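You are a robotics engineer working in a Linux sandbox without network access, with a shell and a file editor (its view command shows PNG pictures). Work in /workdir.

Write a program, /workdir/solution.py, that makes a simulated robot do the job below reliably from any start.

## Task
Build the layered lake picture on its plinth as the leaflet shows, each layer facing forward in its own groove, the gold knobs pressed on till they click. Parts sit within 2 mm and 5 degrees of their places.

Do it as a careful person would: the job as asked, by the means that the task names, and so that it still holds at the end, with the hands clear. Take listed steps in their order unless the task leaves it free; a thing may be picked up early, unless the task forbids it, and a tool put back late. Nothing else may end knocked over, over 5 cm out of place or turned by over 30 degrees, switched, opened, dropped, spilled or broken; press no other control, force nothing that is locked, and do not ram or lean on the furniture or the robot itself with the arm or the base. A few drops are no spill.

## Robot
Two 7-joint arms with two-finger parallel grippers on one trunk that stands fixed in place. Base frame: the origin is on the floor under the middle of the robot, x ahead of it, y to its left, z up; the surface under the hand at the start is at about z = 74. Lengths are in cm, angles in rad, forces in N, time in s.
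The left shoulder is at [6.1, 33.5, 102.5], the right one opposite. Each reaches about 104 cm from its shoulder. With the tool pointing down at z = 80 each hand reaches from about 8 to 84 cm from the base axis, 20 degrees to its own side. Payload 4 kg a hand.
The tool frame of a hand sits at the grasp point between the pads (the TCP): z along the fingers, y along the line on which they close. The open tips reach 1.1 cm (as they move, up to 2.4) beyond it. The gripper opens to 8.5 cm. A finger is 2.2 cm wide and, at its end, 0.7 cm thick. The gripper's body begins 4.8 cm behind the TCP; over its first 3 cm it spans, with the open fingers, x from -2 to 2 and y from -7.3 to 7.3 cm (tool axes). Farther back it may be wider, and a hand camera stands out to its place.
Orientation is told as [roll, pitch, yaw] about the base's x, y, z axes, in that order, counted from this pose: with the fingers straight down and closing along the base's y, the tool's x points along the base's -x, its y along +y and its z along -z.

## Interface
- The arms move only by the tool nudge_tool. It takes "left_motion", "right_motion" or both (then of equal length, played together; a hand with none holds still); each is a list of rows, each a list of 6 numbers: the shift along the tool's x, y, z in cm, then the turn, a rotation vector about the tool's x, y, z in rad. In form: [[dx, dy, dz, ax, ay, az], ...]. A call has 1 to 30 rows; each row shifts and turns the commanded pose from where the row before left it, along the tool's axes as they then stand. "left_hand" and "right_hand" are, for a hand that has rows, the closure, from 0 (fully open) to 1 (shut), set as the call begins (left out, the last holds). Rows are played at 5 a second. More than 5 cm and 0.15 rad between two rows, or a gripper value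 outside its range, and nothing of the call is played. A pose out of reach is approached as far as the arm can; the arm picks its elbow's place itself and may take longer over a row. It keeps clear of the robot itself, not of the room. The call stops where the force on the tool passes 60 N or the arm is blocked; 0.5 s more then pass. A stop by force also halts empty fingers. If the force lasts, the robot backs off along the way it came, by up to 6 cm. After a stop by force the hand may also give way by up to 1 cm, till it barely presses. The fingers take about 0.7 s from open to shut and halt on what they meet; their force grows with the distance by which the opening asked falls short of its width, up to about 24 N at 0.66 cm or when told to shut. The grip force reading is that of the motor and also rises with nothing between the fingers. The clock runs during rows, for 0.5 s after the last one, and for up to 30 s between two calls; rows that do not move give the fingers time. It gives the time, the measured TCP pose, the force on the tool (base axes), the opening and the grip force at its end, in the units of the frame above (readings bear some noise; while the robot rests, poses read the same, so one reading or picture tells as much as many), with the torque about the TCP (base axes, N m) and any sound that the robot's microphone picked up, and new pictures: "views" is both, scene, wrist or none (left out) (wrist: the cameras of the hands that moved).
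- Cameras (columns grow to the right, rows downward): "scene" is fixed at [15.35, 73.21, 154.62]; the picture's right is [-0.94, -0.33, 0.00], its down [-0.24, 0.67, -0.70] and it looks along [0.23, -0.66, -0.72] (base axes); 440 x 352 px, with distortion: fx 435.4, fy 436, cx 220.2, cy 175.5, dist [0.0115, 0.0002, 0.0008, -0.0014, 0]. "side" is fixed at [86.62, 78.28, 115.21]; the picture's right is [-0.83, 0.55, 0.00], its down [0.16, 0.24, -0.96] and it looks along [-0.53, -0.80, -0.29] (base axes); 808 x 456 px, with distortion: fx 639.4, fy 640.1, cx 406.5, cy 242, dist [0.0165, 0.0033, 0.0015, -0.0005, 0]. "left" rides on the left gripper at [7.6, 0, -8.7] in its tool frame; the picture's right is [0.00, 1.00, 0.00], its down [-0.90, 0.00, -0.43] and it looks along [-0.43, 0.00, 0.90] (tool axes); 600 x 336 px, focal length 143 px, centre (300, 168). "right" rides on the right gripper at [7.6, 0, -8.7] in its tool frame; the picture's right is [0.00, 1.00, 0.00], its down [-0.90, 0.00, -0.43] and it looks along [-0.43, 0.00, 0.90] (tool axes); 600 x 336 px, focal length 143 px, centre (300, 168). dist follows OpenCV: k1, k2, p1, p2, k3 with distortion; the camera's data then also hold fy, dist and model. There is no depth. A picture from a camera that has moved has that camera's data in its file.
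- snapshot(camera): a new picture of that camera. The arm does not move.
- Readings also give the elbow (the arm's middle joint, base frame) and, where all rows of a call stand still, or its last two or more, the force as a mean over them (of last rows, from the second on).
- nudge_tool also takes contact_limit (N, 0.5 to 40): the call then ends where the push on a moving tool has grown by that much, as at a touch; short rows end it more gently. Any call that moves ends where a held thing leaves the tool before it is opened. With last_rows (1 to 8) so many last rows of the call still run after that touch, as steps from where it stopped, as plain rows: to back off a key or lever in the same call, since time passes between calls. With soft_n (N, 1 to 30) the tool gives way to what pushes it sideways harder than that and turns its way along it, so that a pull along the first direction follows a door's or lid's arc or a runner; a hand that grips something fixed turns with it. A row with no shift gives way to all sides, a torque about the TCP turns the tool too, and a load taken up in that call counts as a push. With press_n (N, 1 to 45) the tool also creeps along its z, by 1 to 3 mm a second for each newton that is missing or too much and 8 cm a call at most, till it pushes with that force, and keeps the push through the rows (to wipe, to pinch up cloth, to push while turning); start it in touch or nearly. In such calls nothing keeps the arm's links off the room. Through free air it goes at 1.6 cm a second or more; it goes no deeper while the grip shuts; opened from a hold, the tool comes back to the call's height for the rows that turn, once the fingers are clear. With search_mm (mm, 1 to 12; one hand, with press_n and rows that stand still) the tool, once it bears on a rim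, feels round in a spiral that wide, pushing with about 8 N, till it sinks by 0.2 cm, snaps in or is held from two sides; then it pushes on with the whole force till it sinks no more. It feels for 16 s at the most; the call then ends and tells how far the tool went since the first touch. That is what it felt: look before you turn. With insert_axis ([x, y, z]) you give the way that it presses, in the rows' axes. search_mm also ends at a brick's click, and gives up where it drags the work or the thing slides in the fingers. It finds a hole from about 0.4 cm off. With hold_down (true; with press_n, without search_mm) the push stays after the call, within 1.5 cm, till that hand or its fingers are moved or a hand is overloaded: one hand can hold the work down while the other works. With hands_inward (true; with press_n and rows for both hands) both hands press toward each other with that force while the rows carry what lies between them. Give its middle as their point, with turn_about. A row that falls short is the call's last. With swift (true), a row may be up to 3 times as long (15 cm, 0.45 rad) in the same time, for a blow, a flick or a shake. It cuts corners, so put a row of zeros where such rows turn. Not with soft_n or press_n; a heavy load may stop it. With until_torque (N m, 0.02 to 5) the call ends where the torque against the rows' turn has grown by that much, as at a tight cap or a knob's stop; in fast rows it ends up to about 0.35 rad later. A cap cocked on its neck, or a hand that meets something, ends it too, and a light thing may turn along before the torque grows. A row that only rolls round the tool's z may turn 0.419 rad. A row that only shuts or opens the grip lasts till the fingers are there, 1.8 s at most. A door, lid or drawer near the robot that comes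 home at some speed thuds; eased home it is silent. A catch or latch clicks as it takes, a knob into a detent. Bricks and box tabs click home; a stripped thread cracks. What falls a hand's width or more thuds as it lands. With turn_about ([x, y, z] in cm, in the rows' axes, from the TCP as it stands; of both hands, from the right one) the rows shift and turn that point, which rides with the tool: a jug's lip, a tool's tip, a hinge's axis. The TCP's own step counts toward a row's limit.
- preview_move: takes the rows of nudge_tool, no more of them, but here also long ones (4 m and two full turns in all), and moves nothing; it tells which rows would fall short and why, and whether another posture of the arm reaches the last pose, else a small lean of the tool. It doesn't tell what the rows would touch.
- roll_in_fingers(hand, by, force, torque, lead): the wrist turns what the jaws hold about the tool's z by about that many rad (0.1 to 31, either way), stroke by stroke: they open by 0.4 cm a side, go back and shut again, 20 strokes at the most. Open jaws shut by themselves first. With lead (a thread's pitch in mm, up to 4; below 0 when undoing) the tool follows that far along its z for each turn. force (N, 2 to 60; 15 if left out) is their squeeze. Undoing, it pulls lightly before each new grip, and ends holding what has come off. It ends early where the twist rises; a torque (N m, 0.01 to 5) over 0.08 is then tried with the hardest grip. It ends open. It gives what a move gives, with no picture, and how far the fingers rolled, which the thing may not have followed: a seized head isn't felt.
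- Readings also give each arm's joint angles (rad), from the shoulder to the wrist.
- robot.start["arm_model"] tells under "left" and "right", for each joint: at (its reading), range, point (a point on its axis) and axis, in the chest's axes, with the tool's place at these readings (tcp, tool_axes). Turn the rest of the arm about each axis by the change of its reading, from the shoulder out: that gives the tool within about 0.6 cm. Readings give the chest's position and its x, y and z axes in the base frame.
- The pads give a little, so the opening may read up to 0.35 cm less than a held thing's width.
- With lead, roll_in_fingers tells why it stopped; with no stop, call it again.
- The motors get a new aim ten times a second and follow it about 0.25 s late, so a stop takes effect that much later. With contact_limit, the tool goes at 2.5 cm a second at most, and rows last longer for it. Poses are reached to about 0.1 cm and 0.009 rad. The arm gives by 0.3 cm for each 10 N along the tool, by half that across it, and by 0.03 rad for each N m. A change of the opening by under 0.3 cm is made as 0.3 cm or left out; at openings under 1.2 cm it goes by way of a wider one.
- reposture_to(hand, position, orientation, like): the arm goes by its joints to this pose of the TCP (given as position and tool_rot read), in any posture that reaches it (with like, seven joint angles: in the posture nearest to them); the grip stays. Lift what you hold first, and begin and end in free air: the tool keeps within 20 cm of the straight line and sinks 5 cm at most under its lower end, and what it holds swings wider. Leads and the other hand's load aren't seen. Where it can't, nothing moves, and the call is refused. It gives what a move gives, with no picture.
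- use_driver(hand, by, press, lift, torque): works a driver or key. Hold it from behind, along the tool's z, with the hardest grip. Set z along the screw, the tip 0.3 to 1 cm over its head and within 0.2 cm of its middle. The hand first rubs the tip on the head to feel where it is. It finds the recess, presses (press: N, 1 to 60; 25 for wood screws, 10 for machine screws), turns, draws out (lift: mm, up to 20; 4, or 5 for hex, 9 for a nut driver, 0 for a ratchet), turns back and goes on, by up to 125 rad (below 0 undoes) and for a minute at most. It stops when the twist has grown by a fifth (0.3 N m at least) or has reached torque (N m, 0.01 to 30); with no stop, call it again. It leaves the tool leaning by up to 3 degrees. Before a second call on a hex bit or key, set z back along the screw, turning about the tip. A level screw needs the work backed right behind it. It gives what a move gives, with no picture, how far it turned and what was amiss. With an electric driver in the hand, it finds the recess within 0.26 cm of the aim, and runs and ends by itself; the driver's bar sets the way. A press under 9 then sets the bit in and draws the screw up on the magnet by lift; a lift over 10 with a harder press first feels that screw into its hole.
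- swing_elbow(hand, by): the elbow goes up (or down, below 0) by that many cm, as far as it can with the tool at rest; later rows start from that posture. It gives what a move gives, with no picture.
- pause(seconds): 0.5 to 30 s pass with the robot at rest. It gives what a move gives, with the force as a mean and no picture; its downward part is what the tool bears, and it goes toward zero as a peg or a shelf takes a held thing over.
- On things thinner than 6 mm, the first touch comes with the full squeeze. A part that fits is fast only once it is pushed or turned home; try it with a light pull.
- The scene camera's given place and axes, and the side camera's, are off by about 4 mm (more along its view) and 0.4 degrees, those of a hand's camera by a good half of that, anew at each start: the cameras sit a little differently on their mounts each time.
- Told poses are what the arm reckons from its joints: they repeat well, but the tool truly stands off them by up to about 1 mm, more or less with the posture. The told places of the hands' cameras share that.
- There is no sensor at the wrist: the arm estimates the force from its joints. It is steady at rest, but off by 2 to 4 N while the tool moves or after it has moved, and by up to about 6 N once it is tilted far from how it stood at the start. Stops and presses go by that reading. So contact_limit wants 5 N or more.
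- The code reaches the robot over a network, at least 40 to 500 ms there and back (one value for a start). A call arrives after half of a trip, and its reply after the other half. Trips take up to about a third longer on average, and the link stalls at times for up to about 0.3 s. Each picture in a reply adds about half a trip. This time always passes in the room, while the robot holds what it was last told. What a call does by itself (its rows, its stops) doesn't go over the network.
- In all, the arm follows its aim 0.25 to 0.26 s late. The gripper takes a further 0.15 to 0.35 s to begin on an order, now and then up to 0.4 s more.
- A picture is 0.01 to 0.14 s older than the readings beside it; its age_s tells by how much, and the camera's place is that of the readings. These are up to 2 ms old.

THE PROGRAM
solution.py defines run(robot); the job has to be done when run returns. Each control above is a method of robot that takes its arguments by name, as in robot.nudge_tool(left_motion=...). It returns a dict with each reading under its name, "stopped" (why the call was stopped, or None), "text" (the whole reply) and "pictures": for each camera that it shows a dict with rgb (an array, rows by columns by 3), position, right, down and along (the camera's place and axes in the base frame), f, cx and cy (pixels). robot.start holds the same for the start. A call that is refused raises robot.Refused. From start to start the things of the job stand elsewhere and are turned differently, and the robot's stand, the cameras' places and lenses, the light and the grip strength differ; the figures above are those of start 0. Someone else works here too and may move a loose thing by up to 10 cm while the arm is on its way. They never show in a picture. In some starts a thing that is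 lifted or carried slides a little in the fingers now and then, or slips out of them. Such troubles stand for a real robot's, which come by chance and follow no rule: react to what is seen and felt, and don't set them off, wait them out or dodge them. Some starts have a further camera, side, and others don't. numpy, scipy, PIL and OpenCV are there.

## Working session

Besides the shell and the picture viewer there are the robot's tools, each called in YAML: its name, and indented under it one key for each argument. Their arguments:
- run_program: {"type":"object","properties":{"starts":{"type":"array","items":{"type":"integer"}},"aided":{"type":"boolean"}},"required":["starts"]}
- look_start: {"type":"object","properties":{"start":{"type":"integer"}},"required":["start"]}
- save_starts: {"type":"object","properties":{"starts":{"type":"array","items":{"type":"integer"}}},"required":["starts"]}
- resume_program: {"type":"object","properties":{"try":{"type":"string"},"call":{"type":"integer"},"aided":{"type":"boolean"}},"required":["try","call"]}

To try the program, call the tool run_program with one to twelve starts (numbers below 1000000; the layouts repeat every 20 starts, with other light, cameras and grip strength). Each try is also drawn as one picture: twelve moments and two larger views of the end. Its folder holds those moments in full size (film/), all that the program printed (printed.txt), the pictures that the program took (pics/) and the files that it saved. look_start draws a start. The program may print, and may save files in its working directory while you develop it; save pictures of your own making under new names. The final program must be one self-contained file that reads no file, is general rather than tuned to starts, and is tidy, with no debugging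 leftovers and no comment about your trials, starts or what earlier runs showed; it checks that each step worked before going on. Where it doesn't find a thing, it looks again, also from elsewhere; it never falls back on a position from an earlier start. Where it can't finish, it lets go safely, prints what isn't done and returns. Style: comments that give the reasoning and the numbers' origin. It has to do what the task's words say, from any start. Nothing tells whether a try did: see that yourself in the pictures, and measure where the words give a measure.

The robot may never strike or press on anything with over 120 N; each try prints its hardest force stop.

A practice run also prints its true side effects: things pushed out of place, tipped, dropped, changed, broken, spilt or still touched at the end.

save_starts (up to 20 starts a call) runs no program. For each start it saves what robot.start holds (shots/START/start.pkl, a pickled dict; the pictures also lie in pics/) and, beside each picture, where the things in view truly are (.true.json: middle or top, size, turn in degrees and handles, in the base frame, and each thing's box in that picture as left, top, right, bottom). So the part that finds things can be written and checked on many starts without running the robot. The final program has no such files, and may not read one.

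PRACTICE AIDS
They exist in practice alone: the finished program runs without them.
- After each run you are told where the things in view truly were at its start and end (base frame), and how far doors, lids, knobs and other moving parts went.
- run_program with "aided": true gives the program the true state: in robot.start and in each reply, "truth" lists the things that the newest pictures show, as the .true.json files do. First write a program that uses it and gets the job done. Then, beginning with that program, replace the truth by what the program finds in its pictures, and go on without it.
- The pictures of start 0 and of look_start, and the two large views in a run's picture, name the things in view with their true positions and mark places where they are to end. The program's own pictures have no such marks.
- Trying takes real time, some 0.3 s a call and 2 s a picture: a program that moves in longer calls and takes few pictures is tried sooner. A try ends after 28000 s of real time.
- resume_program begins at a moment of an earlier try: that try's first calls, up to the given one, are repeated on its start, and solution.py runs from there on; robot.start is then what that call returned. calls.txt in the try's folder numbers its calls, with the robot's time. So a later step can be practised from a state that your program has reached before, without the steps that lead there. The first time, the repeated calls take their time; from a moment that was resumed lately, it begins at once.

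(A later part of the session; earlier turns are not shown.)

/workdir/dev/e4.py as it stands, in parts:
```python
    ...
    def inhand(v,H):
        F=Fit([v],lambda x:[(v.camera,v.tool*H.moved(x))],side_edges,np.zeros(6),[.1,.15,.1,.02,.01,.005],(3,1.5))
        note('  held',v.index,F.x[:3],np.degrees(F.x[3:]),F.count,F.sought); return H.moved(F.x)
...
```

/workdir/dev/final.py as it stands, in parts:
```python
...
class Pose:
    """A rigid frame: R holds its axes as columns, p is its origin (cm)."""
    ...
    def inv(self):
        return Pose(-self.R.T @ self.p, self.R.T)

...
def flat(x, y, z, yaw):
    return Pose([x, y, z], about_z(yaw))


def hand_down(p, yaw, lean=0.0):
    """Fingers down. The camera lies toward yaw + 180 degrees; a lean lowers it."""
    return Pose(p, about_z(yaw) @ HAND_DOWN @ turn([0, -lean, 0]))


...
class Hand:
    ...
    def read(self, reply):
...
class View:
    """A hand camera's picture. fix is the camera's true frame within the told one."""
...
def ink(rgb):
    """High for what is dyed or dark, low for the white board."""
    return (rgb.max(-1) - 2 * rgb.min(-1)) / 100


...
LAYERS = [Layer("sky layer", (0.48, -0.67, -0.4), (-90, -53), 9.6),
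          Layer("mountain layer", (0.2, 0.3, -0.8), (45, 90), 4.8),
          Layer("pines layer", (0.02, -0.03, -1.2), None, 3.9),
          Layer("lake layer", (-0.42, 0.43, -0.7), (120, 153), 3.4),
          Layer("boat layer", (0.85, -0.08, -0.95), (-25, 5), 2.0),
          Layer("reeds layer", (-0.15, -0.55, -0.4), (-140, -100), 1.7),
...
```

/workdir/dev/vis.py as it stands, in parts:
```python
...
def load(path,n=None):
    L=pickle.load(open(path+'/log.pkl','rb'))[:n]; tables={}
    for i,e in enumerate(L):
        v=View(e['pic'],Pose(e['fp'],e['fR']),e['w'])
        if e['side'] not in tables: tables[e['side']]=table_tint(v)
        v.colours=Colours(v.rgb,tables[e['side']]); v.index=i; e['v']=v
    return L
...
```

View /workdir/runs/041_start494/film.png

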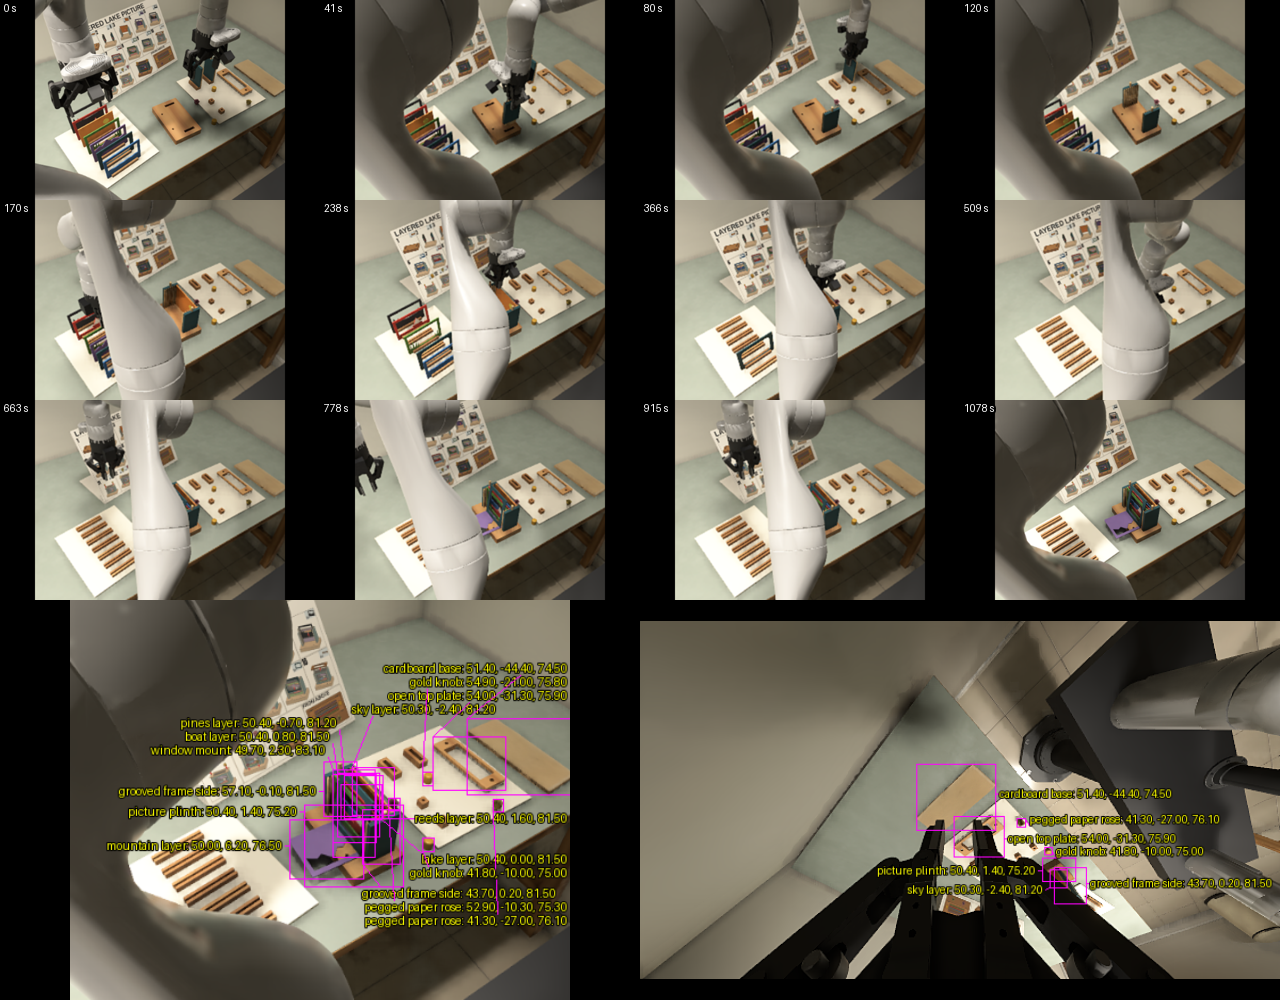

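```bash
cd /workdir; python3 - <<'E'
import cv2,numpy as np
ns=[121,125,131,139,148,157,180,269,275,282,291,299,308,316,325,333]
T=[]
for n in ns:
    im=cv2.imread(f'/workdir/runs/041_start494/pics/{n:03d}_left.png')[10:250,180:420]
    im=cv2.resize(im,None,fx=1.6,fy=1.6,interpolation=cv2.INTER_CUBIC); cv2.putText(im,str(n),(4,20),0,0.7,(0,255,255),2); T.append(im)
cv2.imwrite('/workdir/v/a.png',np.vstack([np.hstack(T[k:k+4]) for k in (0,4,8,12)]))
E
```

```text
(no output)
```

View /workdir/v/a.png

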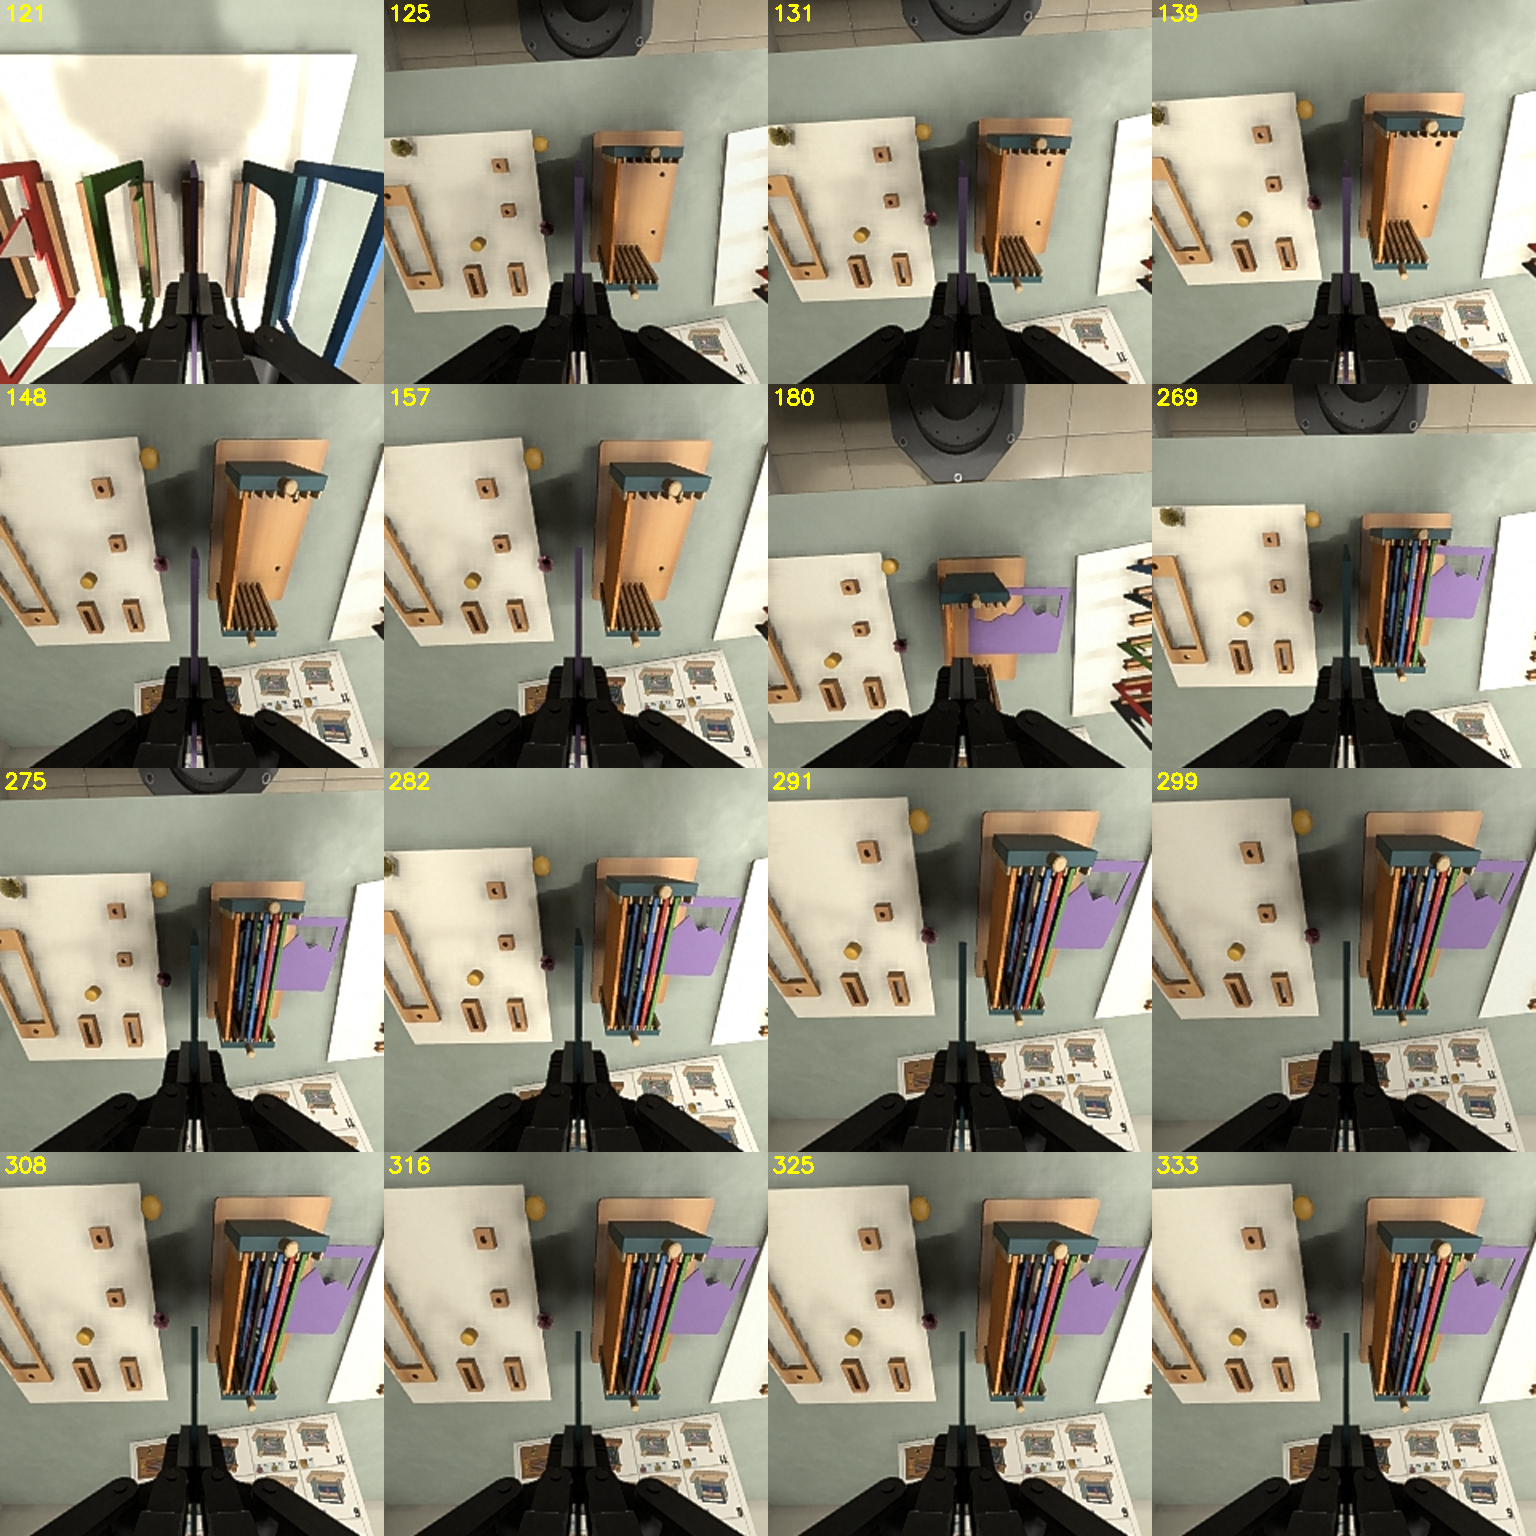

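```bash
cd /workdir; cat > dev/t108.py <<'E'
import json
exec(open('/workdir/dev/final.py').read())
np.set_printoptions(suppress=True,precision=2,linewidth=200)
def pic(n,run='041_start494',side='left'):
    d=json.load(open(f'/workdir/runs/{run}/pics/{n:03d}_{side}.json')); d['rgb']=cv2.imread(f'/workdir/runs/{run}/pics/{n:03d}_{side}.png')[:,:,::-1]; return d
if __name__=='__main__':
  for ns in ([95,100,103],[116,121,125,131,139,148,157],[182,186,190],[202,207,210],[261,265,269,275,282,291,299,308,316,325,333,342,350]):
    print()
    for n in ns:
        v=View(pic(n),Pose(),0.3)
        col=v.rgb[:,297:303].mean(1); 
        # outline's end along the picture's middle column
        prof=ink(v.rgb[95:135,290:310]).max(1)
        print(n,v.tool.p,'lean %.1f'%np.degrees(np.arcsin(v.tool.R[2,0])),'yaw %.1f'%np.degrees(v.tool.yaw))
E
python3 dev/t108.py; python3 - <<'E'
import cv2,numpy as np
T=[]
for ns in ([100,103,121,125,131,139,148,157,186,190],[265,269,275,282,291,299,308,316,333,350]):
    R=[]
    for n in ns:
        im=cv2.imread(f'/workdir/runs/041_start494/pics/{n:03d}_left.png')[90:160,288:314]
        im=cv2.resize(im,None,fx=6,fy=6,interpolation=cv2.INTER_CUBIC); cv2.putText(im,str(n),(4,20),0,0.7,(0,0,255),2); R.append(im)
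    T.append(np.hstack(R))
cv2.imwrite('/workdir/v/a.png',np.vstack(T))
E
```

```text
95 [56.88 35.26 91.21] lean 0.0 yaw -82.5
100 [57.7  28.8  83.99] lean -0.2 yaw -82.0
103 [49.42 -5.69 98.98] lean 0.2 yaw 176.8

116 [49.18 34.97 91.14] lean 0.3 yaw -82.4
121 [50.12 27.77 83.99] lean 0.1 yaw -82.4
125 [49.37 -5.84 98.86] lean 0.1 yaw 177.0
131 [49.33 -5.81 98.89] lean -3.4 yaw 176.9
139 [49.43 -5.83 98.83] lean -8.8 yaw 176.7
148 [49.42 -5.83 98.84] lean -16.5 yaw 176.9
157 [49.35 -5.92 98.88] lean -16.6 yaw 176.9

182 [64.37 36.96 91.08] lean 0.1 yaw -82.6
186 [65.22 29.8  83.94] lean -0.1 yaw -82.1
190 [50.08 -6.07 98.86] lean -0.2 yaw 179.0

202 [41.67 33.91 91.24] lean -0.1 yaw -82.4
207 [42.64 26.75 83.99] lean 0.3 yaw -82.4
210 [50.01 -6.12 98.99] lean 0.0 yaw 178.8

261 [45.47 34.45 91.14] lean 0.1 yaw -82.6
265 [46.37 27.26 84.02] lean 0.0 yaw -82.1
269 [50.13 -6.12 98.95] lean 0.0 yaw 179.1
275 [50.04 -6.21 98.9 ] lean -4.0 yaw 178.7
282 [50.02 -6.21 98.88] lean -9.7 yaw 178.6
291 [50.05 -6.13 98.94] lean -18.7 yaw 178.6
299 [50.07 -6.17 98.87] lean -18.6 yaw 178.4
308 [50.01 -6.15 98.86] lean -18.5 yaw 178.5
316 [49.91 -6.16 98.93] lean -18.5 yaw 178.5
325 [49.88 -6.25 98.81] lean -18.5 yaw 178.4
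333 [49.92 -6.18 98.76] lean -18.5 yaw 178.3
342 [49.98 -6.15 98.85] lean -18.6 yaw 178.6
350 [50.08 -6.17 98.84] lean -18.3 yaw 178.7
```

View /workdir/v/a.png

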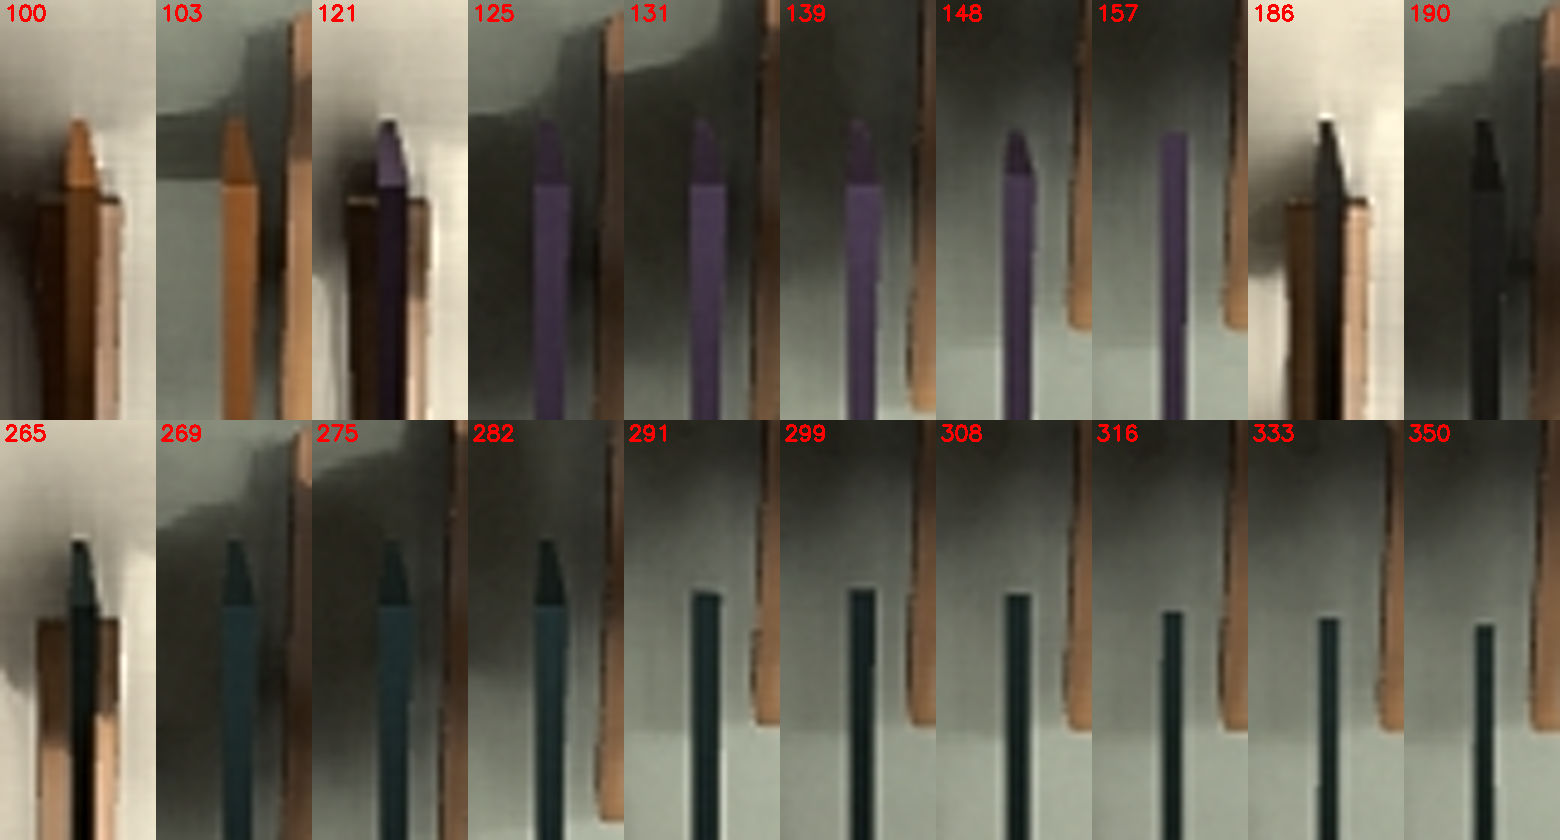

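```bash
cd /workdir; cat > dev/t109.py <<'E'
# dataset: pictures of a layer in the hand at the lookout, and after it is seated
import pickle,glob
exec(open('/workdir/dev/t108.py').read().split("if __name__")[0])
D=[];S=[]
names=[l.name for l in LAYERS]
for f in sorted(glob.glob('runs/0[23]*_start*/log.pkl')):
    try: L=pickle.load(open(f,'rb'))
    except Exception: continue
    held=None
    for i,e in enumerate(L):
        if not e.get('truth') or 'fp' not in e: continue
        tag=e['tag']
        if tag.startswith('close_on') or tag.startswith('take<'):
            held=None
            if 0.15<e['w']<0.4:
                v=View(e['pic'],Pose(e['fp'],e['fR']),e['w'])
                t=min((t for t in e['truth'] if t['name'] in names),key=lambda t:np.linalg.norm(np.array(t['centre'])-v.tool([0,0,4.4])),default=None)
                if t and t['tilt']<=1 and abs(t['centre'][2]-79.6)<0.15:
                    h=v.tool.inv*flat(*t['centre'][:2],74.8,np.radians(t['yaw']))
                    lean=np.arcsin(v.tool.R[2,0]); 
                    R=hand_down([0,0,0],0 if h.R[0,0]<0 else np.pi,0.45*(abs(lean)>0.2)).R.T
                    held=(Pose(h.p*[1,0,1],R),t['name'],i)
        elif tag.startswith('hover<set_layer') and held and e['w']>0.15:
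            v=View(e['pic'],Pose(e['fp'],e['fR']),e['w'])
            t=[t for t in e['truth'] if t['name']==held[1]]
            if t: D.append(dict(run=f.split('/')[1],i=i,pic=e['pic'],fp=e['fp'],fR=e['fR'],w=e['w'],hp=held[0].p,hR=held[0].R,name=held[1],tilt=t[0]['tilt'],
                                centre=v.tool.inv(t[0]['centre']),lean=np.degrees(np.arcsin(np.clip((v.tool.R@held[0].R)[2,0],-1,1)))))
        elif tag.startswith('set_layer<attempt') and held and e['w']<0.15:
            p=[t for t in e['truth'] if 'plinth' in t['name']]; t=[t for t in e['truth'] if t['name']==held[1]]
            if p and t: S.append(dict(run=f.split('/')[1],i=i,pic=e['pic'],fp=e['fp'],fR=e['fR'],w=e['w'],name=held[1],plinth=p[0],layer=t[0]))
print(len(D),len(S),len({d['run'] for d in D}),np.bincount([min(int(abs(abs(d['lean'])-d['tilt'])+0.5),12) for d in D]))
pickle.dump((D,S),open('dev/inhand.pkl','wb'))
E
time python3 dev/t109.py; ls -la dev/inhand.pkl; nproc; df -h /workdir | tail -1
```

```text
513 412 82 [473  21   4   1   0   2   3   2   0   0   1   2   4]
-rw-r--r-- 1 agent agent 560119194 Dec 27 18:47 dev/inhand.pkl
2
/dev/vda        252G   15G   67G  19% /
real	0m10.979s
user	0m3.324s
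sys	0m4.564s
```

```bash
cd /workdir; cmp solution.py bak/solution_041.py && echo same; ls src dev | head -200 | tr '\n' ' '; wc -l src/*
```

```text
same
dev: b.sh base.py doc.txt drops.pkl drops2.pkl e1.py e10.py e11.py e12.py e13.py e14.py e15.py e16.py e17.py e18.py e19.py e2.py e3.py e4.py e5.py e6.py e7.py e8.py e9.py ed.py end040.txt fall.py fin.py final.py inhand.pkl kin.py lay.py layouts.pkl lib.py lint.py meas.py mk.sh mont.py n.sh rec.py rect.py res.py sides.pkl slides.py small.pkl small2.pkl t1.py t10.py t100.py t101.py t102.py t103.py t104.py t105.py t106.py t107.py t108.py t109.py t11.py t12.py t13.py t14.py t15.py t16.py t17.py t18.py t19.py t2.py t20.py t21.py t22.py t23.py t24.py t25.py t26.py t27.py t28.py t29.py t3.py t30.py t31.py t32.py t33.py t34.py t35.py t36.py t37.py t38.py t39.py t4.py t40.py t41.py t42.py t43.py t44.py t45.py t46.py t47.py t48.py t49.py t5.py t50.py t51.py t52.py t53.py t54.py t6.py t60.py t61.py t62.py t63.py t64.py t65.py t66.py t67.py t7.py t70.py t71.py t72.py t73.py t74.py t75.py t76.py t77.py t78.py t79.py t8.py t80.py t81.py t82.py t83.py t84.py t85.py t86.py t87.py t88.py t9.py t90.py t91.py t92.py t93.py t94.py t95.py t96.py t97.py t98.py t99.py vis.py which.txt  src: a_head.py b_arm.py c_view.py d_models.py e_plan.py f_small.py g_fallen.py m_builder.py n_rescue.py o_small.py     96 src/a_head.py
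   327 src/b_arm.py
   215 src/c_view.py
   154 src/d_models.py
   201 src/e_plan.py
   291 src/f_small.py
   266 src/g_fallen.py
   535 src/m_builder.py
   199 src/n_rescue.py
   460 src/o_small.py
  2744 total
```

```bash
cd /workdir; grep -n "def layer_corner\|def slid_in_pads\|def set_layer\|def seat_layer" -r src; cat dev/t109.py; cat dev/t108.py
```

```text
src/d_models.py:121:def layer_corner(view, pose):
src/m_builder.py:23:def slid_in_pads(view, held, edges, height, shift, least=0.03):
src/m_builder.py:396:    def set_layer(self, hand, kind):
src/m_builder.py:444:    def seat_layer(self, hand, seat, name):
# dataset: pictures of a layer in the hand at the lookout, and after it is seated
import pickle,glob
exec(open('/workdir/dev/t108.py').read().split("if __name__")[0])
D=[];S=[]
names=[l.name for l in LAYERS]
for f in sorted(glob.glob('runs/0[23]*_start*/log.pkl')):
    try: L=pickle.load(open(f,'rb'))
    except Exception: continue
    held=None
    for i,e in enumerate(L):
        if not e.get('truth') or 'fp' not in e: continue
        tag=e['tag']
        if tag.startswith('close_on') or tag.startswith('take<'):
            held=None
            if 0.15<e['w']<0.4:
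                v=View(e['pic'],Pose(e['fp'],e['fR']),e['w'])
                t=min((t for t in e['truth'] if t['name'] in names),key=lambda t:np.linalg.norm(np.array(t['centre'])-v.tool([0,0,4.4])),default=None)
                if t and t['tilt']<=1 and abs(t['centre'][2]-79.6)<0.15:
                    h=v.tool.inv*flat(*t['centre'][:2],74.8,np.radians(t['yaw']))
                    lean=np.arcsin(v.tool.R[2,0]); 
                    R=hand_down([0,0,0],0 if h.R[0,0]<0 else np.pi,0.45*(abs(lean)>0.2)).R.T
                    held=(Pose(h.p*[1,0,1],R),t['name'],i)
        elif tag.startswith('hover<set_layer') and held and e['w']>0.15:
            v=View(e['pic'],Pose(e['fp'],e['fR']),e['w'])
            t=[t for t in e['truth'] if t['name']==held[1]]
            if t: D.append(dict(run=f.split('/')[1],i=i,pic=e['pic'],fp=e['fp'],fR=e['fR'],w=e['w'],hp=held[0].p,hR=held[0].R,name=held[1],tilt=t[0]['tilt'],
                                centre=v.tool.inv(t[0]['centre']),lean=np.degrees(np.arcsin(np.clip((v.tool.R@held[0].R)[2,0],-1,1)))))
        elif tag.startswith('set_layer<attempt') and held and e['w']<0.15:
            p=[t for t in e['truth'] if 'plinth' in t['name']]; t=[t for t in e['truth'] if t['name']==held[1]]
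            if p and t: S.append(dict(run=f.split('/')[1],i=i,pic=e['pic'],fp=e['fp'],fR=e['fR'],w=e['w'],name=held[1],plinth=p[0],layer=t[0]))
print(len(D),len(S),len({d['run'] for d in D}),np.bincount([min(int(abs(abs(d['lean'])-d['tilt'])+0.5),12) for d in D]))
pickle.dump((D,S),open('dev/inhand.pkl','wb'))
import json
exec(open('/workdir/dev/final.py').read())
np.set_printoptions(suppress=True,precision=2,linewidth=200)
def pic(n,run='041_start494',side='left'):
    d=json.load(open(f'/workdir/runs/{run}/pics/{n:03d}_{side}.json')); d['rgb']=cv2.imread(f'/workdir/runs/{run}/pics/{n:03d}_{side}.png')[:,:,::-1]; return d
if __name__=='__main__':
  for ns in ([95,100,103],[116,121,125,131,139,148,157],[182,186,190],[202,207,210],[261,265,269,275,282,291,299,308,316,325,333,342,350]):
    print()
    for n in ns:
        v=View(pic(n),Pose(),0.3)
        col=v.rgb[:,297:303].mean(1); 
        # outline's end along the picture's middle column
        prof=ink(v.rgb[95:135,290:310]).max(1)
        print(n,v.tool.p,'lean %.1f'%np.degrees(np.arcsin(v.tool.R[2,0])),'yaw %.1f'%np.degrees(v.tool.yaw))
```

```bash
cd /workdir; sed -n 1,154p src/d_models.py; sed -n 1,75p src/m_builder.py
```

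```text
# ---------------------------------------------------------------- the kit

PLINTH = (9.0, 5.4, 2.4)        # half length, half depth, height; its frame lies in its top
SLOT = (6.95, 1.4)
ROSE_HOLE = (4.0, -3.6)


def slab_edges(view, pose, half, height, cue, drop, way=1, corner=0.7, feet=True):
    """The outline of a slab, or with way = -1 of a window in it.

    Each side of the outline is a top edge, or the foot of a wall that is in sight.
    """
    eye, edges = pose.inv(view.camera.p), []
    for axis in (0, 1):
        for sign in (-1, 1):
            out, along = sign * np.eye(3)[axis], np.eye(3)[1 - axis] * (half[1 - axis] - corner)
            wall = way * (eye @ out - half[axis]) * height / (eye[2] + height) * view.f / eye[2]
            # A wall under 3 px wide blurs into its top edge.
            if wall < 0.5 or (wall > 3 if feet else wall < 1.5):
                middle = out * half[axis] - UP * height * (wall > 3)
                edges.append(segment(middle - along, middle + along, way * out, cue, drop))
    return edges


def plinth_edges(view, pose):
    """The outline, and the rims of the dark slots and holes."""
    edges = slab_edges(view, pose, PLINTH[:2], PLINTH[2], woodness, 0.04)
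    for sign in (-1, 1):
        x, y = sign * SLOT[0], SLOT[1]
        edges.append(circle([sign * ROSE_HOLE[0], ROSE_HOLE[1], 0], -0.32, any_change, 0.2, 8))
        for k in (-1, 1):
            edges.append(segment([x + k * 0.44, y - 1.6, 0], [x + k * 0.44, y + 1.6, 0], [-k, 0, 0],
                                 lightness, 0.2, 0.6))
            edges.append(segment([x - 0.15, y + k * 2.03, 0], [x + 0.15, y + k * 2.03, 0], [0, -k, 0], lightness, 0.2))
    return edges


# A side's frame lies where its tenon leaves the panel; x is the way that its grooves face.
PANEL = (0.435, 2.97, 9.8)      # half thickness, half width, height
RIB, TENON, PIN, PIN_RADIUS = 0.52, 1.4, 1.8, 0.4
SIDE_BOX = ([-PANEL[0], -PANEL[1], 0], [PANEL[0] + RIB, PANEL[1], PANEL[2]])


def lack_of_red(rgb):
    return -np.log(rgb[..., 0] + 10)


def side_edges(view, pose):
    """The outline of the teal panel. Ribs cover its inner face, so that never counts as teal."""
    t, w, h = PANEL
    eye = pose.inv(view.camera.p)
    back, near = eye[0] < -t, np.sign(eye[1])
    end = abs(eye[1]) > w + 0.5

    def edge(a, b, out, spacing=0.35):
        return segment(a, b, out, lack_of_red, 0.15, spacing)

    edges = [edge([-t + 0.2, -near * w, h], [t - 0.2, -near * w, h], [0, -near, 0], 0.15)]
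    if end:
        edges += [edge([t, near * w, 0.4], [t, near * w, h - 0.4], [1, 0, 0]),
                  edge([-t + 0.2, near * w, 0], [t - 0.2, near * w, 0], [0, 0, -1], 0.1),
                  segment([-t + 0.2, near * w, h], [t - 0.2, near * w, h], UP, any_change, 0.12, 0.1)]
    if back:
        edges += [edge([-t, -w + 0.3, 0], [-t, w - 0.3, 0], [0, 0, -1]),
                  edge([-t, -near * w, 0.4], [-t, -near * w, h - 0.4], [0, -near, 0])]
    else:
        edges += [edge([-t, sign * 1.2, h], [-t, sign * (w - 0.2), h], [-1, 0, 0]) for sign in (-1, 1)]
        if end:
            edges.append(edge([-t, near * w, 0.4], [-t, near * w, h - 0.4], [-1, 0, 0]))
    return edges


def held_side_edges(view, pose):
    """The edges that cross a side in the hand: its foot and its top, on the face under the camera."""
    t, w, h = PANEL
    eye = pose.inv(view.camera.p)
    if abs(eye[1]) > w:
        a, b = np.array([[0.2 - t, w, 0], [t - 0.2, w, 0]]) * [1, np.sign(eye[1]), 1]
    else:
        a, b = np.array([[-t, 1.0, 0], [-t, 1.6, 0]])
    edges = [segment(a, b, -UP, lack_of_red, 0.15, 0.1), segment(a + h * UP, b + h * UP, UP, any_change, 0.12, 0.1)]
    return edges if abs(eye[1]) > w or eye[0] < 0 else edges[1:]       # the ribs hide the inner face


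def top_edges(view, pose):
    """What shows of a standing side from above: the teal top's outline and the pin's far rim."""
    t, w, h = PANEL
    eye = pose.inv(view.camera.p)
    rim = circle([0, 0, h + PIN], PIN_RADIUS, woodness, 0.06, 16)
    edges = [rim.only(rim.out @ eye < 1.5)]
    for sign in (-1, 1):
        if eye[0] > -t - 0.3:
            edges.append(segment([-t, sign * 1.5, h], [-t, sign * (w - 0.2), h], [-1, 0, 0], lack_of_red, 0.15, 0.2))
        if sign * eye[1] < w + 0.3:
            edges.append(segment([0.2 - t, sign * w, h], [t - 0.2, sign * w, h], [0, sign, 0], lack_of_red, 0.15, 0.08))
    return edges


# A layer's frame lies in the middle of its lower edge; its front faces -y, as the plinth's does.
LAYER = (6.45, 0.15, 9.6)       # half width, half thickness, height
LAYER_BOX = ([-LAYER[0], -LAYER[1], 0], LAYER)
GROOVE_PITCH = 0.8


def layer_edges(view, pose):
    """The outline of a layer seen edge-on from above, where it stands out beyond the rack's rails."""
    w, t, h = LAYER
    eye = pose.inv(view.camera.p)
    edges = []
    for end in (-1, 1):
        edges.append(segment([end * w, -0.06, h], [end * w, 0.06, h], [end, 0, 0], ink, 0.2, 0.03))
        for face in (-1, 1):
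            inner = [end * w, face * t, 2.5] if face * eye[1] > t else [end * 4.3, face * t, h]
            edges.append(segment(inner, [end * (w - 0.2), face * t, h - 0.05], [0, face, 0], ink, 0.2,
                                 np.linalg.norm(np.subtract(inner, [end * w, 0, h])) / 7))
    return edges


def layer_corner(view, pose):
    """Of a layer in the hand, the lower corner under the camera ends the outline."""
    end = np.sign(pose.inv(view.camera.p)[0])
    return [segment([end * LAYER[0], -0.04, 0], [end * LAYER[0], 0.04, 0], [end, 0, 0], ink, 0.15, 0.02)]


RACK_PITCH = 3.8
RAILS = ([-5.05, -0.85, 0], [5.05, 0.85, 1.2])      # the pair that makes a slot


def leaning(way):
    """A layer that was brushed leans by 0.1 rad to the front (1) or the back (-1) of its slot."""
    return Pose(R=turn([0.1 * way, 0, 0]))


PLATE = (8.2, 2.8, 0.7)         # half length, half width, thickness; its frame lies in its top
WINDOW = (5.6, 2.05)
PLATE_BOX = ([-PLATE[0], -PLATE[1], -PLATE[2]], [PLATE[0], PLATE[1], 0])


def plate_edges(view, pose, cue=woodness, drop=0.04, feet=True):
    return (slab_edges(view, pose, PLATE[:2], PLATE[2], cue, drop, 1, 0.5, feet)
            + slab_edges(view, pose, WINDOW, PLATE[2], cue, drop, -1, 0.5, feet))


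def held_plate_edges(view, pose):
    """In the hand the plate may be seen against other wood."""
    return (plate_edges(view, pose, any_change, 0.1)
            + [circle([s * SLOT[0], 0, 0], -0.44, any_change, 0.15) for s in (-1, 1)])


def fitted_plate_edges(view, pose):
    """On the frame the feet of the plate's walls are lost against the layers, so only top edges count."""
    return plate_edges(view, pose, any_change, 0.12, False)


# ---------------------------------------------------------------- the job

TOP = TABLE + PLINTH[2] + PANEL[2]      # of the sides' panels, once they stand in the plinth
CLEAR = TOP + 6.5                       # TCP height at which empty fingers pass over pins and knobs
WALL = 42.0                             # a wall may stand this far to the right of the frame board's middle


def camera_over(point, z, yaw):
    """The tool pose, fingers down, that puts the camera at height z over the point."""
    pose = hand_down([0, 0, 0], yaw)
    return pose.shifted([point[0], point[1], z] - pose.R @ MOUNT.p)


def refine(views, pose, edges, spread, reaches=(6, 3, 1.5), boxes=None):
    """Fit a thing's pose to the pictures; spread is its expected error along and about its axes."""
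    fit = Fit(views, lambda x: [(v.camera, pose.moved(x)) for v in views], edges, np.zeros(6),
              np.maximum(spread, 1e-4), reaches, boxes)
    return pose.moved(fit.x), fit


def slid_in_pads(view, held, edges, height, shift, least=0.03):
    """A part that slides may also turn, about its point at this height, and move across by about shift.

    Returns its pose in the tool's frame. Under 0.03 rad a picture is no surer of the turn than the grip was.
    """
    pivot = Pose(held([0, 0, height]))

    def slid(x):
        return pivot.moved([x[0], 0, 0, 0, x[1], 0]) * pivot.inv * held

    fit = Fit([view], lambda x: [(view.camera, view.tool * slid(x))], edges, [0, 0], [shift, 0.1], (14, 4, 2))
    note("  slid", view.index, "%.2f %.1f" % (fit.x[0], np.degrees(fit.x[1])), fit.count, fit.sought)
    return slid(fit.x * [1, abs(fit.x[1]) > least]) if fit.share > 0.7 else held


class Builder:
    def __init__(self, robot):
        self.right, self.left = Hand(robot, "right"), Hand(robot, "left")
        self.parked, self.calibrated = set(), set()
        self.active = self.right        # the hand at work
        self.plinth = self.board = self.rack_board = self.rack_pose = self.leaflet = None
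        self.built = []                 # (pose, low, high) of what stands on the plinth, in its frame
        self.marks = []                 # (pose, edges) of those things that help to measure it
        self.spare = []                 # the box of the side that still stands on its board
        self.rack = {}                  # the slot of each layer that isn't built in yet
        self.rack_sure = False          # whether the rack was last found where it was expected
        self.last = None                # where the step's side, layer or plate was last known to be
        self.astray = False             # whether it has to be sought
        self.crowns = []                # (seat, height) of the knobs and roses in their places
        self.overview, self.emptied = None, []      # the last high picture, and spots cleared since
        self.hints = []                 # where one may lie that didn't get to its seat
        self.misses = []                # tool poses at which a knob or rose could not be gripped
        self.passed_on = []             # places at which one was left to the other hand

    # ---- hands

    def park(self, hand):
        """Out to its own side, clear of the other arm and of the work."""
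        if hand not in self.parked:
            shoulder = hand.chain.points[1]
            place = [shoulder[0] + 36, shoulder[1] + np.copysign(18, shoulder[1]), TOP + 19]
            place[1] = max(place[1], hand.chain.wall + 13)          # the camera stands out by 10 cm
            self.reach(hand, [hand_down(place, k * np.pi / 4) for k in range(8)], CLEAR + 4)
            self.parked.add(hand)

    def other(self, hand):
        return self.left if hand is self.right else self.right

    def use(self, hand):
        self.park(self.other(hand))
        self.parked.discard(hand)
        self.active = hand
        if hand not in self.calibrated and self.plinth:
```

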